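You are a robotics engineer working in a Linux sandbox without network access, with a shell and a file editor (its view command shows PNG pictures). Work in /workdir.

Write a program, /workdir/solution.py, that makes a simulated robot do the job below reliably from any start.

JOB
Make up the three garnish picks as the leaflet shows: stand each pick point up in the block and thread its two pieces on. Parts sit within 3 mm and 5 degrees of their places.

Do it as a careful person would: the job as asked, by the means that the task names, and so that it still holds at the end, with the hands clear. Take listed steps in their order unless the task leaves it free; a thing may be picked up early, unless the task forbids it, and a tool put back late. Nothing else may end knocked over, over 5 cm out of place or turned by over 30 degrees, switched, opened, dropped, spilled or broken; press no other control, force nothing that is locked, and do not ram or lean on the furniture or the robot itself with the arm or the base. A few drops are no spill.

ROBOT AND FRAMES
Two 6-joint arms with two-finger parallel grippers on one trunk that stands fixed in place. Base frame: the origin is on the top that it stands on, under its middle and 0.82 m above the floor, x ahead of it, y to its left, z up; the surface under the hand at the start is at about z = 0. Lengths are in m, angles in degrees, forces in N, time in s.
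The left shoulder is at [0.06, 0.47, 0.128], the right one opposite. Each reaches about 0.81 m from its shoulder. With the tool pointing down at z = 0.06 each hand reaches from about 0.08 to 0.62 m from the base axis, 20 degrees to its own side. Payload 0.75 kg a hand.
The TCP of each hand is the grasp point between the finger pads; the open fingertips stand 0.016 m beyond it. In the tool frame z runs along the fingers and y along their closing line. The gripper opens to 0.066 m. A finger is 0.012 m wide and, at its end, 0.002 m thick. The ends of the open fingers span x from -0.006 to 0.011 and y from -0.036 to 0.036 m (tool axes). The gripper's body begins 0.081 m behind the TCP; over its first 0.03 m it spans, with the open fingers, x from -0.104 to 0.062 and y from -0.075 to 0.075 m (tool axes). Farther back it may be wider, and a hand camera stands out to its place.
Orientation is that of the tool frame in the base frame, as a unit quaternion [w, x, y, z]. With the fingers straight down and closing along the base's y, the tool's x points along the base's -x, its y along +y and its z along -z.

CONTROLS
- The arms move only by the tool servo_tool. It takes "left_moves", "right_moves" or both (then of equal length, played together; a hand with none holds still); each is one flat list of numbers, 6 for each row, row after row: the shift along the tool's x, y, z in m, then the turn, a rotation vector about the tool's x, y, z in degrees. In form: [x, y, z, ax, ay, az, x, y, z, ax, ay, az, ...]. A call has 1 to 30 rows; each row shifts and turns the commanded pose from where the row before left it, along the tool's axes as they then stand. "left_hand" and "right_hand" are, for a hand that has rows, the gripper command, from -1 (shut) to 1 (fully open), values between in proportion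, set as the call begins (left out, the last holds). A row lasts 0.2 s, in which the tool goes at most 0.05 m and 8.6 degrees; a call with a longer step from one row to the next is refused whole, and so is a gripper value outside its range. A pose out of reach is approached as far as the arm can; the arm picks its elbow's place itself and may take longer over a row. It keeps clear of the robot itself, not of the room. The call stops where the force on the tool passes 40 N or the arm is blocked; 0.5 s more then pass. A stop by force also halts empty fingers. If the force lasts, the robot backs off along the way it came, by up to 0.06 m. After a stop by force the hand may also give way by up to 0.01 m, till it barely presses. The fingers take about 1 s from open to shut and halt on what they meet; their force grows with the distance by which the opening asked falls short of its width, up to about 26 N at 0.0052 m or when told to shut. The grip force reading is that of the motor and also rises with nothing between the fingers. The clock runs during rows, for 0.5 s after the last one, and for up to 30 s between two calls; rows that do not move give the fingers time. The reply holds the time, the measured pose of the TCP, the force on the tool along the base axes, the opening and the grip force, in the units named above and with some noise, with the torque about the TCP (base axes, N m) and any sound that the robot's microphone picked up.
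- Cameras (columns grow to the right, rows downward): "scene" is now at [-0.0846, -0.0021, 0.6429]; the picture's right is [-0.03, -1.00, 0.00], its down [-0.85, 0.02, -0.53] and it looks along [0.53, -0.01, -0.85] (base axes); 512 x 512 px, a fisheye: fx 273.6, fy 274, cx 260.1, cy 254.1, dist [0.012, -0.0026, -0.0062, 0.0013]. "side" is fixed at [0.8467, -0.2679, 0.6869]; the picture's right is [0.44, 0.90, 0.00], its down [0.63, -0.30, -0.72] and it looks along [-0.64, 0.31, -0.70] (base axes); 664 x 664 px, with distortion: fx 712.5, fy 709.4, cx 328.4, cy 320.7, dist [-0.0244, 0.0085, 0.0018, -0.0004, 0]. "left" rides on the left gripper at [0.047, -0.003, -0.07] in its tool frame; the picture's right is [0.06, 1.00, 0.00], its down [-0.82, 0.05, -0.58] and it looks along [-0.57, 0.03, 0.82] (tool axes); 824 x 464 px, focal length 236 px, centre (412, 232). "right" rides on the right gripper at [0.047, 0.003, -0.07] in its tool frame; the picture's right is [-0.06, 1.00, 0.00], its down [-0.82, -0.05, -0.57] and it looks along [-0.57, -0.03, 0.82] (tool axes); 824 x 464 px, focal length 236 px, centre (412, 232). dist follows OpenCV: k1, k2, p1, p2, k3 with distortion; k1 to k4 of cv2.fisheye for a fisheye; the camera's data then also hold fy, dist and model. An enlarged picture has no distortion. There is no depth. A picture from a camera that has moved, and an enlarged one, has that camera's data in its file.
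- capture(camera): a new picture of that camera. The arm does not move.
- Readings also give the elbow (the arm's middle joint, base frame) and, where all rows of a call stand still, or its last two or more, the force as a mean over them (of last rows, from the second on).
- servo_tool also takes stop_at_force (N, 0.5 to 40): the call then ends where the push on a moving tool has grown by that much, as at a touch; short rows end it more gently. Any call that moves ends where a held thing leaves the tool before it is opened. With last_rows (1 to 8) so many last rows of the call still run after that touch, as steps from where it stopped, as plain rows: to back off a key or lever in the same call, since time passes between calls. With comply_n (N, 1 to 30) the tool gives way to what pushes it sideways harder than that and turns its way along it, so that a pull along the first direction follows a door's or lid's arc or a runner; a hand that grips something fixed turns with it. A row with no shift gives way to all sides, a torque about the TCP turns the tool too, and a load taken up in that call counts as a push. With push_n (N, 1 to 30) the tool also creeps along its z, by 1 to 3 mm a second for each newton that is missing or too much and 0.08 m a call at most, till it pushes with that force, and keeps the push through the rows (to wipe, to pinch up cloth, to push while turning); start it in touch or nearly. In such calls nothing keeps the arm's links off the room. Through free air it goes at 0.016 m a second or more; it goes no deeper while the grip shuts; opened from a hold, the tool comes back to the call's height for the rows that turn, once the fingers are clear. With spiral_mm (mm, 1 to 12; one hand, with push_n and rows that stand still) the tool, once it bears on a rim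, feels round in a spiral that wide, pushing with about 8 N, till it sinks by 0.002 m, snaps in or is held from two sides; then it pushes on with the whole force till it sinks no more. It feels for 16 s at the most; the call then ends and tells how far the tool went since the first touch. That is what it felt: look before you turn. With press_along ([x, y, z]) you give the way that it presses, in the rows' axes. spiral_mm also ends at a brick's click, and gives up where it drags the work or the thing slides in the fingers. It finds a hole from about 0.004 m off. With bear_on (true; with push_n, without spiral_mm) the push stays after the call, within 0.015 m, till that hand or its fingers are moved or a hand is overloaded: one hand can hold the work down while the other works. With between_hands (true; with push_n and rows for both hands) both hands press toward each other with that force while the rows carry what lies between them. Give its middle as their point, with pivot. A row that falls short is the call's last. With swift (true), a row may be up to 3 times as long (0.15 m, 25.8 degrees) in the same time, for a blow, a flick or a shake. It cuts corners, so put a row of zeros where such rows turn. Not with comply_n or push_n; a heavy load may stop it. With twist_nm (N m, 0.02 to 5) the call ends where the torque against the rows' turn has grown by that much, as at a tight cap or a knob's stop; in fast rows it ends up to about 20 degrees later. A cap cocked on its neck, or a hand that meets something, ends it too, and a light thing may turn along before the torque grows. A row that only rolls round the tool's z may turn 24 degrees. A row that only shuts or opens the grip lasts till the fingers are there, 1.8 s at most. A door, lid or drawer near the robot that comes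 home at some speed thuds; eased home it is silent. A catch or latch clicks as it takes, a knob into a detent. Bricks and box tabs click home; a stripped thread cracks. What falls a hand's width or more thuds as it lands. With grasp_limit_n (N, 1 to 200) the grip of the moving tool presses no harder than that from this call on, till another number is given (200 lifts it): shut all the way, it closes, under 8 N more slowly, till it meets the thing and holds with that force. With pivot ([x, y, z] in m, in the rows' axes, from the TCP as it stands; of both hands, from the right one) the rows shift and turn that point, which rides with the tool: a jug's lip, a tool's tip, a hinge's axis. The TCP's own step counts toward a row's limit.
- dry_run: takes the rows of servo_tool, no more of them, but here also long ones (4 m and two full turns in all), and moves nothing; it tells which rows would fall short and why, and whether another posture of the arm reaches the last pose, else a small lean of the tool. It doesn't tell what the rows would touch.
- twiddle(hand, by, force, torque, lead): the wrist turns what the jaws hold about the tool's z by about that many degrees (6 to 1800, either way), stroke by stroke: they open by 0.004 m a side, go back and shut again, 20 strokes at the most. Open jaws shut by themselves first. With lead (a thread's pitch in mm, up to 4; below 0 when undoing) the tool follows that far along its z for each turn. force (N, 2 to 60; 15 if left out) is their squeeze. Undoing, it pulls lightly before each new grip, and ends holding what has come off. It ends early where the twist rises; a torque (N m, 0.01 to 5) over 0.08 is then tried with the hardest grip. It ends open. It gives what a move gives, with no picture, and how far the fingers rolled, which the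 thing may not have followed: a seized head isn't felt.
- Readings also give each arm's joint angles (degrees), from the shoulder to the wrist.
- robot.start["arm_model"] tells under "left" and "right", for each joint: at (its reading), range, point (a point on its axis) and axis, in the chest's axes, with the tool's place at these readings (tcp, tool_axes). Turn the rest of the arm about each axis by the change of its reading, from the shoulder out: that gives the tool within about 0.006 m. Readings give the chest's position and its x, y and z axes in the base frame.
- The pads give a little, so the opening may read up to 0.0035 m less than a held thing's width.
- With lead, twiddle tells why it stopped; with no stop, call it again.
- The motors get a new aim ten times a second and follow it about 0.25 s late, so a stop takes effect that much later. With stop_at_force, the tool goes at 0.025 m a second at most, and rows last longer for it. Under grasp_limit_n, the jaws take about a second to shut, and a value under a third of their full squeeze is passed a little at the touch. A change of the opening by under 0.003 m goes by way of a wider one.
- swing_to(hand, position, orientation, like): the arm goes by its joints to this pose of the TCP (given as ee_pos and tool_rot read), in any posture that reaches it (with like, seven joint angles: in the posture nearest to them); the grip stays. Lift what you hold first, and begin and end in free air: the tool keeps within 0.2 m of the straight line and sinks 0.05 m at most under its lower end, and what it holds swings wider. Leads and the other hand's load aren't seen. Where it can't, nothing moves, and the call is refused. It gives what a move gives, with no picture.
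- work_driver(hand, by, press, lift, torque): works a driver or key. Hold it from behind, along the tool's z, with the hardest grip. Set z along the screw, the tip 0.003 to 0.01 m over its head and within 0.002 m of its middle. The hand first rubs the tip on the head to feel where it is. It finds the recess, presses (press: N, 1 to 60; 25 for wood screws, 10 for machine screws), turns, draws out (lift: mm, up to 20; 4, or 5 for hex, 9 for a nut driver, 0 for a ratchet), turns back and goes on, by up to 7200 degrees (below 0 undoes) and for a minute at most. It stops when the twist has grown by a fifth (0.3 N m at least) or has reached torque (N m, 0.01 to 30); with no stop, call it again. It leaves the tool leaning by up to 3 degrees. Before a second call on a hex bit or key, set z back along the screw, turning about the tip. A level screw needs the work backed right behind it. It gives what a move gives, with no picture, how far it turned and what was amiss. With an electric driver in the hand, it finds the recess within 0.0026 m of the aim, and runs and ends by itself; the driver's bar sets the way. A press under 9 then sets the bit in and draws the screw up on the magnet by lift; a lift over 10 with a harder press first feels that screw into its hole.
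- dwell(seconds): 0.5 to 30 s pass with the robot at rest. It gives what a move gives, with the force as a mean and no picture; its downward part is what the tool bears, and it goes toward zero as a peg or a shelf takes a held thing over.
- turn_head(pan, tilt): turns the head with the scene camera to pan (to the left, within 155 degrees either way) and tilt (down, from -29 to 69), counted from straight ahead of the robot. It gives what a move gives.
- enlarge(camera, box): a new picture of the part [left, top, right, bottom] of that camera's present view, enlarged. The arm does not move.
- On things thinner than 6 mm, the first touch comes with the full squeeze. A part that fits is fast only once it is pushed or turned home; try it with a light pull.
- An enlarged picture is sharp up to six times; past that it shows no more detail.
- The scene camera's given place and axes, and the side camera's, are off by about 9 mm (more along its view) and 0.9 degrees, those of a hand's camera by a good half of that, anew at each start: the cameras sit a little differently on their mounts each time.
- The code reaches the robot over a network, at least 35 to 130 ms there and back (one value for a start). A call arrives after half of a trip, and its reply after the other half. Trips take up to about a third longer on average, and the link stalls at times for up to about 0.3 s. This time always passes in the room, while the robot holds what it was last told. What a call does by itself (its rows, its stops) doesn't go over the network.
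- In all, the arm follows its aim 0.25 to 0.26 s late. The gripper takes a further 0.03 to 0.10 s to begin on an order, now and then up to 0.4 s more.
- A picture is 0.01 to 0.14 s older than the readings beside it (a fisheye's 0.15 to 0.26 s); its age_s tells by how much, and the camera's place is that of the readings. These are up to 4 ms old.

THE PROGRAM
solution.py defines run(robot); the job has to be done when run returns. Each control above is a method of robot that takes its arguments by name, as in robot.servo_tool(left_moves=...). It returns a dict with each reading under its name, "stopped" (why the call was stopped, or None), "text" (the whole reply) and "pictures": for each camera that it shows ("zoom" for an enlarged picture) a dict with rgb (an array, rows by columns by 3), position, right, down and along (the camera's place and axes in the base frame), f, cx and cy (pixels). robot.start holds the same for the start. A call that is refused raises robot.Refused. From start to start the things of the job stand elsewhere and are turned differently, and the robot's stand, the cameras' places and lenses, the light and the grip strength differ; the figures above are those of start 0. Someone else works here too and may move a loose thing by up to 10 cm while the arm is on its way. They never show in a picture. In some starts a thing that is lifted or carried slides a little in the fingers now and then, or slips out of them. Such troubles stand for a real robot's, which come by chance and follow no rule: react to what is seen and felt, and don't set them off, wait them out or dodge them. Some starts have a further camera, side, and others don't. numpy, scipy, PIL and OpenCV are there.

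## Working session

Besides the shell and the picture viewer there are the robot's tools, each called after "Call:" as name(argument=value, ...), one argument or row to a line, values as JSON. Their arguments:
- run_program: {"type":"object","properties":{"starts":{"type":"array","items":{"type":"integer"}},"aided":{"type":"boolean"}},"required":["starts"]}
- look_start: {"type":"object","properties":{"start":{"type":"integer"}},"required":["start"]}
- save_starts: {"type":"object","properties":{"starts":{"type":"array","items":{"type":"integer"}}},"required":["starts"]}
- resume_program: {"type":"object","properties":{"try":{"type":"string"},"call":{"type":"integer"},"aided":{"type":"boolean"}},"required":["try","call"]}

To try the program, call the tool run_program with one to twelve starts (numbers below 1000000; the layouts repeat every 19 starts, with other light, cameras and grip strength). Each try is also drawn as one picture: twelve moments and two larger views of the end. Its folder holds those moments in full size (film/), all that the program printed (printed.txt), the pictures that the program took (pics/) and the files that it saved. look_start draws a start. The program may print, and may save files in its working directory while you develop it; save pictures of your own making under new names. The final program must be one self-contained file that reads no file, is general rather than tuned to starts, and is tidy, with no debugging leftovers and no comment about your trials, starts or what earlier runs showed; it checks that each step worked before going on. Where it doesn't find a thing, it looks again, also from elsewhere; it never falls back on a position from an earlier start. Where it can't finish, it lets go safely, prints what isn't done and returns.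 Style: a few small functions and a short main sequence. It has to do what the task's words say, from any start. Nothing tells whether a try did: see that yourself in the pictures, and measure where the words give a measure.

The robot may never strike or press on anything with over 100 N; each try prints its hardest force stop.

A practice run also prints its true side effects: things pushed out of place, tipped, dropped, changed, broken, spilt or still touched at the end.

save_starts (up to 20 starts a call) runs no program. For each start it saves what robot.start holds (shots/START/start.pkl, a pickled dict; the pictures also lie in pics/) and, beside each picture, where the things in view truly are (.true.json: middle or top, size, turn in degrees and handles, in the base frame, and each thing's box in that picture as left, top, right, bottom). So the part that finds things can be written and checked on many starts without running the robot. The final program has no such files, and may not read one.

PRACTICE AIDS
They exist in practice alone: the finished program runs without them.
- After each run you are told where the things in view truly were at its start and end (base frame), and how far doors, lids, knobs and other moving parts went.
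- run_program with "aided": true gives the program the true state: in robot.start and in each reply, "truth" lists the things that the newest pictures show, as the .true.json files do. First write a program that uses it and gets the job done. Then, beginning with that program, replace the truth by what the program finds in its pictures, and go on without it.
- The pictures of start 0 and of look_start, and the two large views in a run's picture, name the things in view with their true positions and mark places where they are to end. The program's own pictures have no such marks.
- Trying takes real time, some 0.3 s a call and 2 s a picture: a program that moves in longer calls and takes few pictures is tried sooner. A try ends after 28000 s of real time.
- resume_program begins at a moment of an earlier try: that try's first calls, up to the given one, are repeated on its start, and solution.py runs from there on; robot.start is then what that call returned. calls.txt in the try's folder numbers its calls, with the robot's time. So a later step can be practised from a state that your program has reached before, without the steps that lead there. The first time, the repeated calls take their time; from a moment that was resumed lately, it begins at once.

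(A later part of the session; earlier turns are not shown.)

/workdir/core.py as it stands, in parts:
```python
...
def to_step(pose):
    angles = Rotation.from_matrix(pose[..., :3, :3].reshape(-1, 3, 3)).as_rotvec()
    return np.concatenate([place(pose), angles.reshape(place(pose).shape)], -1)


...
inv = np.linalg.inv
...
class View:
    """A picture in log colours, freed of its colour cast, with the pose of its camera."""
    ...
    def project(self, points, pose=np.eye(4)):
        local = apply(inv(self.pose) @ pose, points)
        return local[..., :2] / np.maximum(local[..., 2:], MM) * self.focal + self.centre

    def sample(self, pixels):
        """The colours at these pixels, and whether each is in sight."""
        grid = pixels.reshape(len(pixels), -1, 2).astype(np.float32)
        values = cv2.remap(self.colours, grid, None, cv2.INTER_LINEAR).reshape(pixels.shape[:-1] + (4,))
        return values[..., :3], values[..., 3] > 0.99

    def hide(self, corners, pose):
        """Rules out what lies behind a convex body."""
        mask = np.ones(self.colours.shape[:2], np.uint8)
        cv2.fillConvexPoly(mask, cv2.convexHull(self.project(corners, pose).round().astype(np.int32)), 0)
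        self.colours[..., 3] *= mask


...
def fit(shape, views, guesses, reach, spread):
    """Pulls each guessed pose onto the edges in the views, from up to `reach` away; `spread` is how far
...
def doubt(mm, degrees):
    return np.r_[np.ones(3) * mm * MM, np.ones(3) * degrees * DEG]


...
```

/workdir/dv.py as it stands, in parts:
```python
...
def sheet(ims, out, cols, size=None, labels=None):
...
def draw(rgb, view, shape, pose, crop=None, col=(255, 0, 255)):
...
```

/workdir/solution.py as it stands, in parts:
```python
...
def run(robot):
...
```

```bash
cd /workdir; cat runs/011_start0/log.txt | tr -s ' '; for s in 1 2 12; do grep -v "cal \[" runs/011_start$s/log.txt | tr -s ' '; done
```

```text
[2 5] fit#0 find_mount<run fingers 0.95 [-5.12 -0.37 5.45 -0.01 0.04 0.18]
[4 10] fit#1 find_mount<run fingers 0.95 [-11.55 -3.82 6.87 -0.28 0.01 0.07]
[13 14] fit#2 find<__init__ board 0.82 [-2.63 2.33 -5.25 -1.01 -0.66 0.79]
[19 14] fit#3 find<survey board 0.83 [-3.72 1.69 -5.13 -0.03 -0.03 0.77]
[19 14] fit#4 find<survey block 0.82 [ 0.1 -1.18 3.16 0.01 -0.06 0.74]
[20 14] fit#5 find<survey block 0.79 [-0.18 0.35 -0.25 -0.01 0.06 0.02]
[20 14] block [305.17 4.11 44.91] [-0. 0. 57.3] [([0.31, 0.02, 0.028], -90.0, 0)]
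[20 14] pick [232.12 151.36 16. ] 89.99999999999999 [([0.287, 0.166, 0.016], -90.0, 90)]
[20 14] pick [233.21 193.39 16. ] 89.99999999999999 [([0.287, 0.208, 0.016], -90.0, 90)]
[20 14] pick [234.25 235.47 16. ] 89.99999999999999 [([0.287, 0.25, 0.016], -90.0, 90)]
[20 14] green olive [175.4 -13.41 13.1 ] 1.6913166365034915 [([0.181, 0.0, 0.013], -146.0, 0)]
[20 14] green olive [161.89 141.96 10.2 ] 91.44391142517593 [([0.165, 0.155, 0.009], -41.0, 90)]
[20 14] black olive [ 157.31 -192.87 12. ] 1.4014864570561072 [([0.167, -0.18, 0.012], 93.0, 0)]
[20 14] cherry [ 303.1 -294.45 10.02] 7.865621925394357 [([0.316, -0.279, 0.01], 8.0, 0)]
[20 14] cherry [148.78 46.47 10. ] 3.339221543489381 [([0.153, 0.059, 0.01], 21.0, 180)]
[20 14] onion [ 208.05 -201.18 19.75] 3.3240285213323997 [([0.218, -0.187, 0.02], 152.0, 0)]
[22 31] fit#15 find<learn_arm block 0.62 [-5.62 5.79 1.46 -0.88 -1.23 1.48]
[22 31] cal [0.13] [ 0.36 -4.25 1.47 0.14 -0.17 -0.17] [-1.2 0.32 -0.04 1.13 0.3 0.23]
[24 36] fit#16 find<learn_arm block 0.57 [-0.9 -6.18 10.71 2.6 0.47 -0.71]
[24 36] fit#17 find<learn_arm block 0.57 [-16.78 -7.52 13.51 2.67 0.45 0.05]
[24 36] fit#18 find<learn_arm block 0.42 [17.72 6.03 11.38 -7.88 -0.84 0.19]
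[24 36] fit#19 find<learn_arm block 0.58 [-13.03 -7.24 14.45 2.24 0.54 -0. ]
[24 36] SETBACK the block is not to be seen
[26 44] fit#20 find<learn_arm block 0.62 [ 5.77 -7.98 6.14 1.01 -0.94 -1.93]
[26 44] cal [6.46 1.48] [ 8.34 -10.55 -9.64 -0.08 -1.11 -0.1 ] [-0.62 -0.1 -0.33 -0.9 2.54 0.71]
[28 50] fit#21 find<learn_arm block 0.50 [-1.32 -2.51 -1.06 0.88 -0.01 0.03]
[28 50] fit#22 find<learn_arm block 0.50 [-1.58 2.63 1.84 0.88 0. 0.78]
[28 50] fit#23 find<learn_arm block 0.39 [-2.27 3.95 2.56 0.99 0.2 0.5 ]
[28 50] fit#24 find<learn_arm block 0.31 [-1.45 1.79 1.47 0.83 -0.3 1.01]
[28 50] SETBACK the block is not to be seen
[30 54] fit#25 find<learn_arm block 0.51 [ 1.11 -3.24 -0.62 0.95 -0.13 -0.24]
[30 54] fit#26 find<learn_arm block 0.51 [-3.2 3.77 2.27 0.95 -0.12 0.53]
[30 54] fit#27 find<learn_arm block 0.44 [-4.6 4.96 3.37 1.18 -0. 0.35]
[30 54] fit#28 find<learn_arm block 0.33 [-3.14 3.49 2.07 0.95 -0.23 0.71]
[30 54] SETBACK the block is not to be seen
[33 66] fit#29 find<learn_arm block 0.66 [-0.08 1.96 2.5 2.52 0.04 0.4 ]
[33 66] cal [6.5 3.84 8.36] [ 6.55 -13.9 -9.36 0.55 -0.3 -0.08] [-0.5 -1.59 0.74 -0.43 2.08 0.72]
[35 72] fit#30 find<learn_arm block 0.56 [-1.82 -0.33 0.24 1.49 0.17 0.06]
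[35 72] fit#31 find<learn_arm block 0.56 [ 0.1 -1.12 3.15 1.5 0.19 0.82]
[35 72] fit#32 find<learn_arm block 0.41 [ 0.3 -1.89 3.7 1.51 0.05 0.82]
[35 72] fit#33 find<learn_arm block 0.55 [ 0.06 -0.68 3.06 1.11 0.32 0.82]
[35 72] SETBACK the block is not to be seen
[37 78] fit#34 find<learn_arm block 0.52 [-2.34 -2.07 -4.13 0.57 0.55 0.19]
[37 78] fit#35 find<learn_arm block 0.52 [ 1.56 -0.84 -1.32 0.46 0.55 0.95]
[37 78] fit#36 find<learn_arm block 0.57 [ 1.41 0.05 -1.72 0.47 0.71 0.92]
[37 78] fit#37 find<learn_arm block 0.33 [1.21 0.7 3.77 1.82 1.5 0.44]
[37 78] SETBACK the block is not to be seen
[39 84] fit#38 find<learn_arm block 0.58 [-2.93 -4.63 -6.13 -0.37 0.72 -0.16]
[39 84] fit#39 find<learn_arm block 0.58 [ 2.96 -1.33 -3.4 -0.63 0.71 0.59]
[39 84] fit#40 find<learn_arm block 0.50 [ 1.9 -0.69 -2.72 0.27 0.77 0.58]
[39 84] fit#41 find<learn_arm block 0.37 [ 0.95 0.37 -2.33 -0.69 0.68 0.61]
[39 84] SETBACK the block is not to be seen
[41 92] SETBACK the left arm could not be calibrated
[41 92] cpu 18.900797033
[2 4] fit#0 find_mount<run fingers 0.87 [ 2.18 0.34 -6.6 -0.11 -0.03 -0.17]
[4 10] fit#1 find_mount<run fingers 0.91 [ 2.99 7.39 -3.31 -0.08 0.33 -0.27]
[13 14] fit#2 find<__init__ board 0.67 [ 1.13 -2.12 -15.48 -0.62 0.38 0.74]
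[19 14] fit#3 find<survey board 0.66 [-0.62 4.74 -4.97 -0.03 -0.02 0.73]
[19 14] fit#4 find<survey block 0.70 [ -0.56 2.32 0.76 -10.46 0.64 -2.04]
[20 14] fit#5 find<survey block 0.68 [ 0.11 -0.26 -0.55 1.28 -0.39 0.07]
[20 14] block [150.1 139.33 42.27] [-9.12 -0.57 56.56] [([0.155, 0.141, 0.023], 94.0, 8)]
[20 14] pick [241.24 262.77 16. ] 89.99999999999999 [([0.295, 0.263, 0.016], -91.0, 90)]
[20 14] pick [240.45 220.84 16. ] 89.99999999999999 [([0.294, 0.221, 0.016], -91.0, 90)]
[20 14] pick [239.47 178.8 16. ] 89.99999999999999 [([0.294, 0.179, 0.016], -91.0, 90)]
[20 14] green olive [200.12 -54.94 23.09] 3.3347780360154493 [([0.203, -0.053, 0.023], 127.0, 0)]
[20 14] green olive [322.78 -82.32 23.1 ] 1.026941776524186 [([0.326, -0.081, 0.023], -59.0, 0)]
[20 14] black olive [673.25 118.66 12. ] 2.570797651848071 [([0.311, 0.012, 0.022], 75.0, 0)]
[20 14] cherry [ 313.27 -229.49 10.09] 17.010711850930686 [([0.317, -0.228, 0.011], -22.0, 11)]
[20 14] cherry [296.28 128.22 20. ] 1.5419619616437186 [([0.299, 0.13, 0.02], -50.0, 0)]
[20 14] onion [243.02 57.51 19.78] 12.241249698478756 [([0.245, 0.059, 0.02], 157.0, 0)]
[22 31] fit#16 find<learn_arm block 0.74 [ 0.35 -6.81 -1.11 -1.81 0.08 0.67]
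[24 36] fit#17 find<learn_arm block 0.74 [ 0.61 -0.04 0.28 1.42 -0.06 0.01]
[27 44] fit#18 find<learn_arm block 0.77 [ 0.5 0.82 -0.65 0.91 -0.42 -0.06]
[29 50] fit#19 find<learn_arm block 0.61 [-0.64 -0.08 -0.54 0.86 0.69 0.32]
[31 54] fit#20 find<learn_arm block 0.48 [-0.38 -0.21 0.48 0.58 -0.14 -0.06]
[31 54] fit#21 find<learn_arm block 0.48 [ 0.87 -2.24 0.76 -8.54 -0.24 1.97]
[31 54] fit#22 find<learn_arm block 0.34 [-7.12 -5.03 6.99 7.46 0.3 2.27]
[31 54] fit#23 find<learn_arm block 0.31 [ 0.95 2.49 -0.45 10.5 0.07 1.88]
[31 54] SETBACK the block is not to be seen
[34 68] fit#24 find<learn_arm block 0.72 [ 0.7 -0.12 -0.79 0.28 -0.36 0.31]
[36 75] fit#25 find<learn_arm block 0.80 [-0.43 -0.22 -0.18 -0.19 -0.13 -0.27]
[38 79] fit#26 find<learn_arm block 0.65 [-0.25 0.62 -0.16 0.65 -0.13 -0.27]
[40 84] fit#27 find<learn_arm block 0.75 [-1.15 -0.33 1.28 -0.18 0.1 -0.01]
[44 99] fit#28 find<learn_arm block 0.33 [-3.13 6.49 17.05 -2.02 0.77 -1.71]
[44 99] fit#29 find<learn_arm block 0.50 [-8.79 -1.72 10.17 -5.9 -2.54 0.01]
[44 99] fit#30 find<learn_arm block 0.52 [-4.76 -0.51 7.75 -5.75 -2.24 0.1 ]
[44 99] fit#31 find<learn_arm block 0.37 [-11.22 -1.27 16.08 -6.47 -2.22 0. ]
[44 99] SETBACK the block is not to be seen
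[46 104] fit#32 find<learn_arm block 0.52 [ 9.04 0.01 8.71 1.36 -2.02 -3.43]
[46 104] fit#33 find<learn_arm block 0.52 [-17.6 4.55 8.91 -7.55 -2.35 -1.21]
[46 104] fit#34 find<learn_arm block 0.52 [-1.96 5.87 8.91 -7.47 -2.61 2.78]
[46 104] fit#35 find<learn_arm block 0.44 [ 5.44 -6.66 17.71 13.44 3.34 2.9 ]
[46 104] SETBACK the block is not to be seen
[48 109] fit#36 find<learn_arm block 0.33 [ -5.24 -7.17 13.31 -14.9 -0.8 -4.16]
[48 109] fit#37 find<learn_arm block 0.42 [-19.76 3.27 15.07 -6.42 -1.68 -1.9 ]
[48 109] fit#38 find<learn_arm block 0.43 [-21.72 5.09 13. -6.24 -1.63 -1.87]
[48 109] fit#39 find<learn_arm block 0.32 [25.17 -7.18 24.02 6.68 0.27 1.93]
[48 109] SETBACK the block is not to be seen
[50 116] fit#40 find<learn_arm block 0.28 [-5.13 -6.51 10.55 3.83 -1.92 -4.64]
[50 116] fit#41 find<learn_arm block 0.27 [-8.37 -3.96 5.88 2.61 0.89 -0.28]
[50 116] fit#42 find<learn_arm block 0.43 [-12.16 -8.65 11.87 -5.68 -1.98 -2.2 ]
[50 116] fit#43 find<learn_arm block 0.35 [-31.58 -13.31 15.8 -6.37 -1.45 -1.79]
[50 116] SETBACK the block is not to be seen
[52 120] fit#44 find<learn_arm block 0.17 [ 8.21 2.12 -6.15 -16.4 -0.39 -1.46]
[52 120] fit#45 find<learn_arm block 0.40 [-23.76 -16.49 16.56 -5.49 -1.87 -4.91]
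[52 120] fit#46 find<learn_arm block 0.40 [ -6.47 -16.66 16.55 -5.44 -2.11 -0.97]
[52 120] fit#47 find<learn_arm block 0.27 [-17.78 1.93 0.77 1.7 -0.37 -3.2 ]
[52 120] SETBACK the block is not to be seen
[54 126] fit#48 find<learn_arm block 0.26 [11.31 8.48 0.27 7.65 3.99 0.29]
[54 126] fit#49 find<learn_arm block 0.37 [ 0.28 -3.84 10.09 -5.61 -2.38 -0.82]
[54 126] fit#50 find<learn_arm block 0.34 [-1.6 -3.44 7.34 -5.76 -2.38 -0.85]
[54 126] fit#51 find<learn_arm block 0.29 [-1.2 3.64 13.65 3.03 2.57 -0.84]
[54 126] SETBACK the block is not to be seen
[57 140] fit#52 find<learn_arm block 0.37 [-7.73 -2.94 19.15 -4. 0.63 -3.6 ]
[57 140] fit#53 find<learn_arm block 0.56 [-18.88 3.34 15.71 -6.77 -1.73 -1.34]
[57 140] fit#54 find<learn_arm block 0.45 [10.95 -3.39 25.39 14.1 1.4 -1.39]
[57 140] fit#55 find<learn_arm block 0.42 [-10.96 2.24 14.02 -6.99 -1.39 -1.41]
[57 140] SETBACK the block is not to be seen
[59 146] fit#56 find<learn_arm block 0.24 [-2.2 -5.1 15.9 3.85 -1.19 -3.21]
[59 146] fit#57 find<learn_arm block 0.40 [-1.09 -5.86 15.39 -5.1 -1.93 -1.13]
[59 146] fit#58 find<learn_arm block 0.27 [-0.61 -5.03 12.6 -5.27 -2.6 2.73]
[59 146] fit#59 find<learn_arm block 0.15 [-2.13 2.04 6.68 -4.22 -3.93 -4.81]
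[59 146] SETBACK the block is not to be seen
[61 150] fit#60 find<learn_arm block 0.25 [-0.33 0.11 13.55 5.21 -1.97 -2.82]
[61 150] fit#61 find<learn_arm block 0.37 [-2.56 -6.12 15.13 -5.16 -2.34 -0.73]
[61 150] fit#62 find<learn_arm block 0.25 [-2.5 -6.05 12.6 -5.6 -2.08 -0.62]
[61 150] fit#63 find<learn_arm block 0.19 [ 1.44 -0.01 4.84 -3.26 1.81 -0.27]
[61 150] SETBACK the block is not to be seen
[63 159] SETBACK the right arm could not be calibrated
[63 159] cpu 25.38215954
[2 5] fit#0 find_mount<run fingers 0.93 [-4.07 7.3 -0.2 0.19 -0.1 0.18]
[4 10] fit#1 find_mount<run fingers 0.75 [-1.11 -3.9 7.97 -0.14 -0.03 0.07]
[13 13] fit#2 find<__init__ board 0.81 [-4.21 0.67 -6.09 0.02 -1.21 2.72]
[19 13] fit#3 find<survey board 0.81 [-3.57 2.85 -5.03 -0.01 0.02 -1.26]
[19 13] fit#4 find<survey block 0.77 [-0.6 -2.44 4.11 0.52 -0.12 -1.27]
[20 13] fit#5 find<survey block 0.75 [ 0.04 -0.45 0.43 -0.37 0.1 -0.01]
[20 13] block [315.09 28.47 46.53] [-0.15 0.02 57.3 ] [([0.317, 0.029, 0.028], -89.0, 0)]
[20 13] pick [238.65 173.92 16. ] 89.99999999999999 [([0.292, 0.174, 0.016], -89.0, 90)]
[20 13] pick [238.7 216.45 16. ] 89.99999999999999 [([0.291, 0.216, 0.016], -89.0, 90)]
[20 13] pick [237.45 257.81 16. ] 89.99999999999999 [([0.29, 0.258, 0.016], -89.0, 90)]
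[20 13] green olive [217.5 -31.74 23.1 ] 1.2874012512521056 [([0.22, -0.032, 0.023], 20.0, 0)]
[20 13] green olive [146.18 9.93 13.1 ] 1.9568082393773036 [([0.148, 0.009, 0.013], 91.0, 0)]
[20 13] cherry [224.63 114.53 20. ] 1.6080553667312603 [([0.226, 0.114, 0.02], 60.0, 0)]
[20 13] cherry [ 145.36 -138.3 10. ] 1.4548048539511238 [([0.148, -0.139, 0.01], -15.0, 0)]
[20 13] onion [ 305.44 -257.63 9.77] 8.382983002889029 [([0.31, -0.258, 0.01], -145.0, 0)]
[22 32] fit#21 find<learn_arm block 0.52 [ 2.97 11.51 -0.68 1.01 0.53 -2.95]
[22 32] fit#22 find<learn_arm block 0.52 [ 0.39 -1.36 3.9 1.2 0.52 -0.24]
[22 32] fit#23 find<learn_arm block 0.44 [-0.18 -0.26 4.53 0.96 1.36 -0.23]
[22 32] fit#24 find<learn_arm block 0.41 [ 0.79 -0.85 6.4 1.33 2.15 -0.05]
[22 32] SETBACK the block is not to be seen
[24 37] fit#25 find<learn_arm block 0.50 [ 0.18 12.9 0.64 3.76 1.65 -4.07]
[24 37] fit#26 find<learn_arm block 0.50 [-2.42 -0.08 5.11 4.02 1.69 -1.34]
[24 37] fit#27 find<learn_arm block 0.40 [-5.21 -2.67 6.3 3.28 2.6 -1.3 ]
[24 37] fit#28 find<learn_arm block 0.49 [-2.3 -0.16 7.62 2.9 1.96 -1.28]
[24 37] SETBACK the block is not to be seen
[26 42] fit#29 find<learn_arm block 0.51 [ 0.42 1.24 3.73 5.06 2.77 -3.99]
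[26 42] fit#30 find<learn_arm block 0.50 [-9.47 -4.64 8.14 5.08 3. 2.7 ]
[26 42] fit#31 find<learn_arm block 0.53 [-9.43 -7.01 12.12 4.85 3.17 2.7 ]
[26 42] fit#32 find<learn_arm block 0.39 [-13.61 -4.07 7.29 4.4 2.52 2.56]
[26 42] SETBACK the block is not to be seen
[28 49] fit#33 find<learn_arm block 0.51 [10.59 3.09 5.19 0.95 1.69 -4.86]
[28 49] fit#34 find<learn_arm block 0.51 [-1.53 -3.88 9.73 1.09 1.72 1.86]
[28 49] fit#35 find<learn_arm block 0.34 [ 4.54 -3.29 9.04 1.26 -1.16 0.92]
[28 49] fit#36 find<learn_arm block 0.42 [-2.05 -3.08 8.11 0.68 1.49 1.88]
[28 49] SETBACK the block is not to be seen
[30 54] fit#37 find<learn_arm block 0.55 [ 7.49 5.12 6.34 0.29 1.78 -3.68]
[30 54] fit#38 find<learn_arm block 0.55 [ 1. -1.68 10.89 0.38 1.77 -0.95]
[30 54] fit#39 find<learn_arm block 0.48 [ -2.35 1.59 6.2 -10.51 -1.74 -1.1 ]
[30 54] fit#40 find<learn_arm block 0.40 [ 3.31 -2.17 13.82 0.85 2.68 -0.79]
[30 54] SETBACK the block is not to be seen
[32 60] fit#41 find<learn_arm block 0.58 [12.77 -0.42 6.97 3.18 2.28 -5.51]
[32 60] fit#42 find<learn_arm block 0.58 [-3.14 -5.55 11.49 3.19 2.44 1.21]
[32 60] fit#43 find<learn_arm block 0.55 [-3.78 -3.37 8.65 3.12 2.33 1.2 ]
[32 60] fit#44 find<learn_arm block 0.39 [ 1.7 2.94 6.88 -7.52 -2.49 1.13]
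[32 60] SETBACK the block is not to be seen
[35 70] fit#45 find<learn_arm block 0.51 [11.18 -6.12 5.56 4.67 2.49 -5.35]
[35 70] fit#46 find<learn_arm block 0.51 [-12.18 -10.22 10.06 4.68 2.72 1.32]
[35 70] fit#47 find<learn_arm block 0.44 [ 8.71 7.25 1.71 -10.16 -1.53 0.16]
[35 70] fit#48 find<learn_arm block 0.44 [-16.22 -11.88 8.83 3.94 3.06 1.9 ]
[35 70] SETBACK the block is not to be seen
[38 81] fit#49 find<learn_arm block 0.53 [-2.28 6.4 -2.87 2.46 3.12 -4.36]
[38 81] fit#50 find<learn_arm block 0.53 [-0.88 1.44 1.68 2.45 3.17 -1.63]
[38 81] fit#51 find<learn_arm block 0.58 [-2.5 -0.99 -0.11 2.49 3.59 -1.71]
[38 81] fit#52 find<learn_arm block 0.35 [-0.56 1.81 5.39 1.82 3.15 -1.65]
[38 81] SETBACK the block is not to be seen
[40 86] fit#53 find<learn_arm block 0.55 [ 7.65 5.44 5.63 3.74 2.08 -5.19]
[40 86] fit#54 find<learn_arm block 0.55 [ 1.46 -3.26 10.2 3.75 2.27 1.52]
[40 86] fit#55 find<learn_arm block 0.36 [ 2.15 -4.97 10.47 5.49 -2.17 0.36]
[40 86] fit#56 find<learn_arm block 0.40 [ -3.35 2.34 3.93 -10.63 -2.65 1.48]
[40 86] SETBACK the block is not to be seen
[42 95] SETBACK the left arm could not be calibrated
[42 95] cpu 23.395413578
[2 6] fit#0 find_mount<run fingers 0.93 [ 1.34 2.92 -1.66 0.36 0.05 0.22]
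[4 11] fit#1 find_mount<run fingers 0.85 [ 3.74 -5.3 2.2 -0.05 0.43 -0.13]
[13 14] fit#2 find<__init__ board 0.66 [ 5.86 -2.61 -9.78 -5.14 -0.11 0.13]
[19 14] fit#3 find<survey board 0.67 [ 4.7 0.72 -5.31 -0.08 0.07 0.13]
[19 14] fit#4 find<survey block 0.66 [-12.63 11.12 23.26 -1.36 4.11 -1.63]
[20 14] fit#5 find<survey block 0.66 [-0.4 0.19 0.7 0.44 0.14 -0.07]
[20 14] block [ 233.85 -287.79 65.97] [ 4.3 0.56 57.13] [([0.272, -0.282, 0.018], -6.0, 0)]
[20 14] pick [240.27 205.59 16. ] 89.99999999999999 [([0.318, 0.203, 0.016], -92.0, 90)]
[20 14] pick [237.34 161.2 16. ] 89.99999999999999 [([0.316, 0.161, 0.016], -92.0, 90)]
[20 14] pick [246.94 253.03 6. ] 89.99999999999999 [([0.32, 0.245, 0.016], -92.0, 90)]
[20 14] green olive [123.91 -41.53 13.08] 5.02758340104094 [([0.151, -0.032, 0.013], -95.0, 0)]
[20 14] green olive [ 222.11 -124.28 23.05] 7.344777270335547 [([0.246, -0.112, 0.023], 163.0, 0)]
[20 14] black olive [ 108.41 -121.65 11.98] 5.351650083706044 [([0.136, -0.108, 0.012], -161.0, 0)]
[20 14] cherry [118.47 154.15 10.02] 7.079289990705184 [([0.147, 0.154, 0.01], -90.0, 0)]
[20 14] cherry [241.18 104.23 20.02] 7.988399235654105 [([0.267, 0.108, 0.02], 46.0, 0)]
[20 14] onion [237.41 -73.53 19.82] 17.263467491200867 [([0.262, -0.063, 0.02], 98.0, 0)]
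[23 33] fit#15 find<learn_arm block 0.19 [ 12.75 -22.31 -27.41 -2.68 -2.3 -1.55]
[23 33] fit#16 find<learn_arm block 0.66 [ 2.27 -3.83 -5.58 -0.35 1.11 -2.54]
[25 37] fit#17 find<learn_arm block 0.50 [ 3.82 -2.53 4.26 -2.95 -0.13 -0.74]
[25 37] fit#18 find<learn_arm block 0.41 [ 1.04 6.04 -2.74 -25.65 1.02 1.31]
[25 37] fit#19 find<learn_arm block 0.41 [ 7.06 14.58 2.46 -18.59 8.03 -8.45]
[25 37] fit#20 find<learn_arm block 0.52 [ 7.81 -33.81 34.32 12.03 -3.41 -1.04]
[25 37] SETBACK the block is not to be seen
[27 40] fit#21 find<learn_arm block 0.52 [-0.43 -3.6 5.95 -3.79 -0.04 -0.62]
[27 40] fit#22 find<learn_arm block 0.52 [-14.49 40.45 29.74 -4.65 4.17 -5.95]
[27 40] fit#23 find<learn_arm block 0.42 [ -3.31 18.04 5.4 -19.13 -10.43 8.21]
[27 40] fit#24 find<learn_arm block 0.46 [ 21.1 -42.45 37.96 14.09 -3.03 -3.94]
[27 40] SETBACK the block is not to be seen
[29 45] fit#25 find<learn_arm block 0.53 [ 5.37 1.15 -0.59 -3.47 0.64 0.16]
[29 45] fit#26 find<learn_arm block 0.51 [-12.59 22.39 22.53 -4.27 4.87 -5.27]
[29 45] fit#27 find<learn_arm block 0.37 [-14.63 17.8 19. -3.84 4.9 -5.52]
[29 45] fit#28 find<learn_arm block 0.46 [ 11.46 -26.19 29.37 15.85 -3.18 -2.83]
[29 45] SETBACK the block is not to be seen
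[31 49] fit#29 find<learn_arm block 0.67 [11.16 2.24 -3.66 -1.08 -0.19 1.21]
[33 55] fit#30 find<learn_arm block 0.73 [ 2.1 2.89 -2.15 -0.59 0.27 0.19]
[35 58] fit#31 find<learn_arm block 0.79 [-0.45 2.96 -1.27 -0.54 -0.01 0.11]
[38 68] fit#32 find<learn_arm block 0.56 [-2.35 -2.12 0.81 -2.72 0.26 -0.1 ]
[38 68] fit#33 find<learn_arm block 0.56 [ 3.32 26.2 24.85 -3.54 4.62 -5.65]
[38 68] fit#34 find<learn_arm block 0.50 [ 3.14 -31.11 31.09 11.96 -5.09 -5.39]
[38 68] fit#35 find<learn_arm block 0.44 [ 0.49 8.21 2.7 -14.99 -4.75 7.33]
[38 68] SETBACK the block is not to be seen
[40 75] fit#36 find<learn_arm block 0.64 [-1.8 0.89 -0.66 0.19 0.11 -0.07]
[42 88] SETBACK the left arm could not be calibrated
[42 88] cpu 17.794001868
```

```bash
cd /workdir; cat > fv.py <<'E'
"""fv.py RUN [-r] [-sSIZE] fit#...  (RUN:fit also): draw fits; -r refit with current core"""
from dv import *
import core; from core import *
SH={s.name:s for s in vars(core).values() if isinstance(s,Shape)}
def fits(run):
    f=open(f'/workdir/runs/{run}/fits.pkl','rb'); o=[]
    while True:
        try: o.append(pickle.load(f))
        except Exception: return o
def pic(run,i):
    p=pickle.load(open(f'/workdir/runs/{run}/my/{i}.pkl','rb')); p['rgb']=cv2.imread(f'/workdir/runs/{run}/my/{i}.png')[...,::-1].copy(); return p
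def view(run,m):
    p=pic(run,m[0]); v=View(p,m[1],m[2]); v.rgb=p['rgb']
    for c in m[3]: v.hide(*c)
    return v
if __name__=='__main__':
    ims=[];lab=[];size=400;re=False;full=False
    for a in sys.argv[1:]:
        if a=='-r': re=True; continue
        if a=='-f': full=True; continue
        if a[:2]=='-s': size=int(a[2:]); continue
        if 'start' in a: run=a; F=fits(run); continue
        name,who,metas,g,ar,k,r=F[int(a)]; vs=[view(run,m) for m in metas]; sh=SH[name]
        if re: r2=fit(sh,vs,g,*ar,**k); print(a,r[1],r2[1],to_step(inv(r[0])@r2[0])/doubt(1,1)); r=r2
        for v in vs:
            if v.sample(v.project(sh.points,r[0])[None])[1].mean()<.25 and len(vs)>3: continue
            im=draw(v.rgb,v,sh,r[0],None if full else size)
            if full: im=cv2.resize(im,None,fx=size/im.shape[1],fy=size/im.shape[1],interpolation=cv2.INTER_AREA)
            ims.append(im); lab.append('%s#%s %s %.2f'%(run[9:],a,who.split('<')[-1],r[1]))
    sheet(ims,'v/m.png',min(len(ims),1650//size),labels=lab)
E
python fv.py -s540 011_start0 15 16 21 011_start2 21 011_start12 3
```

```text
(no output)
```

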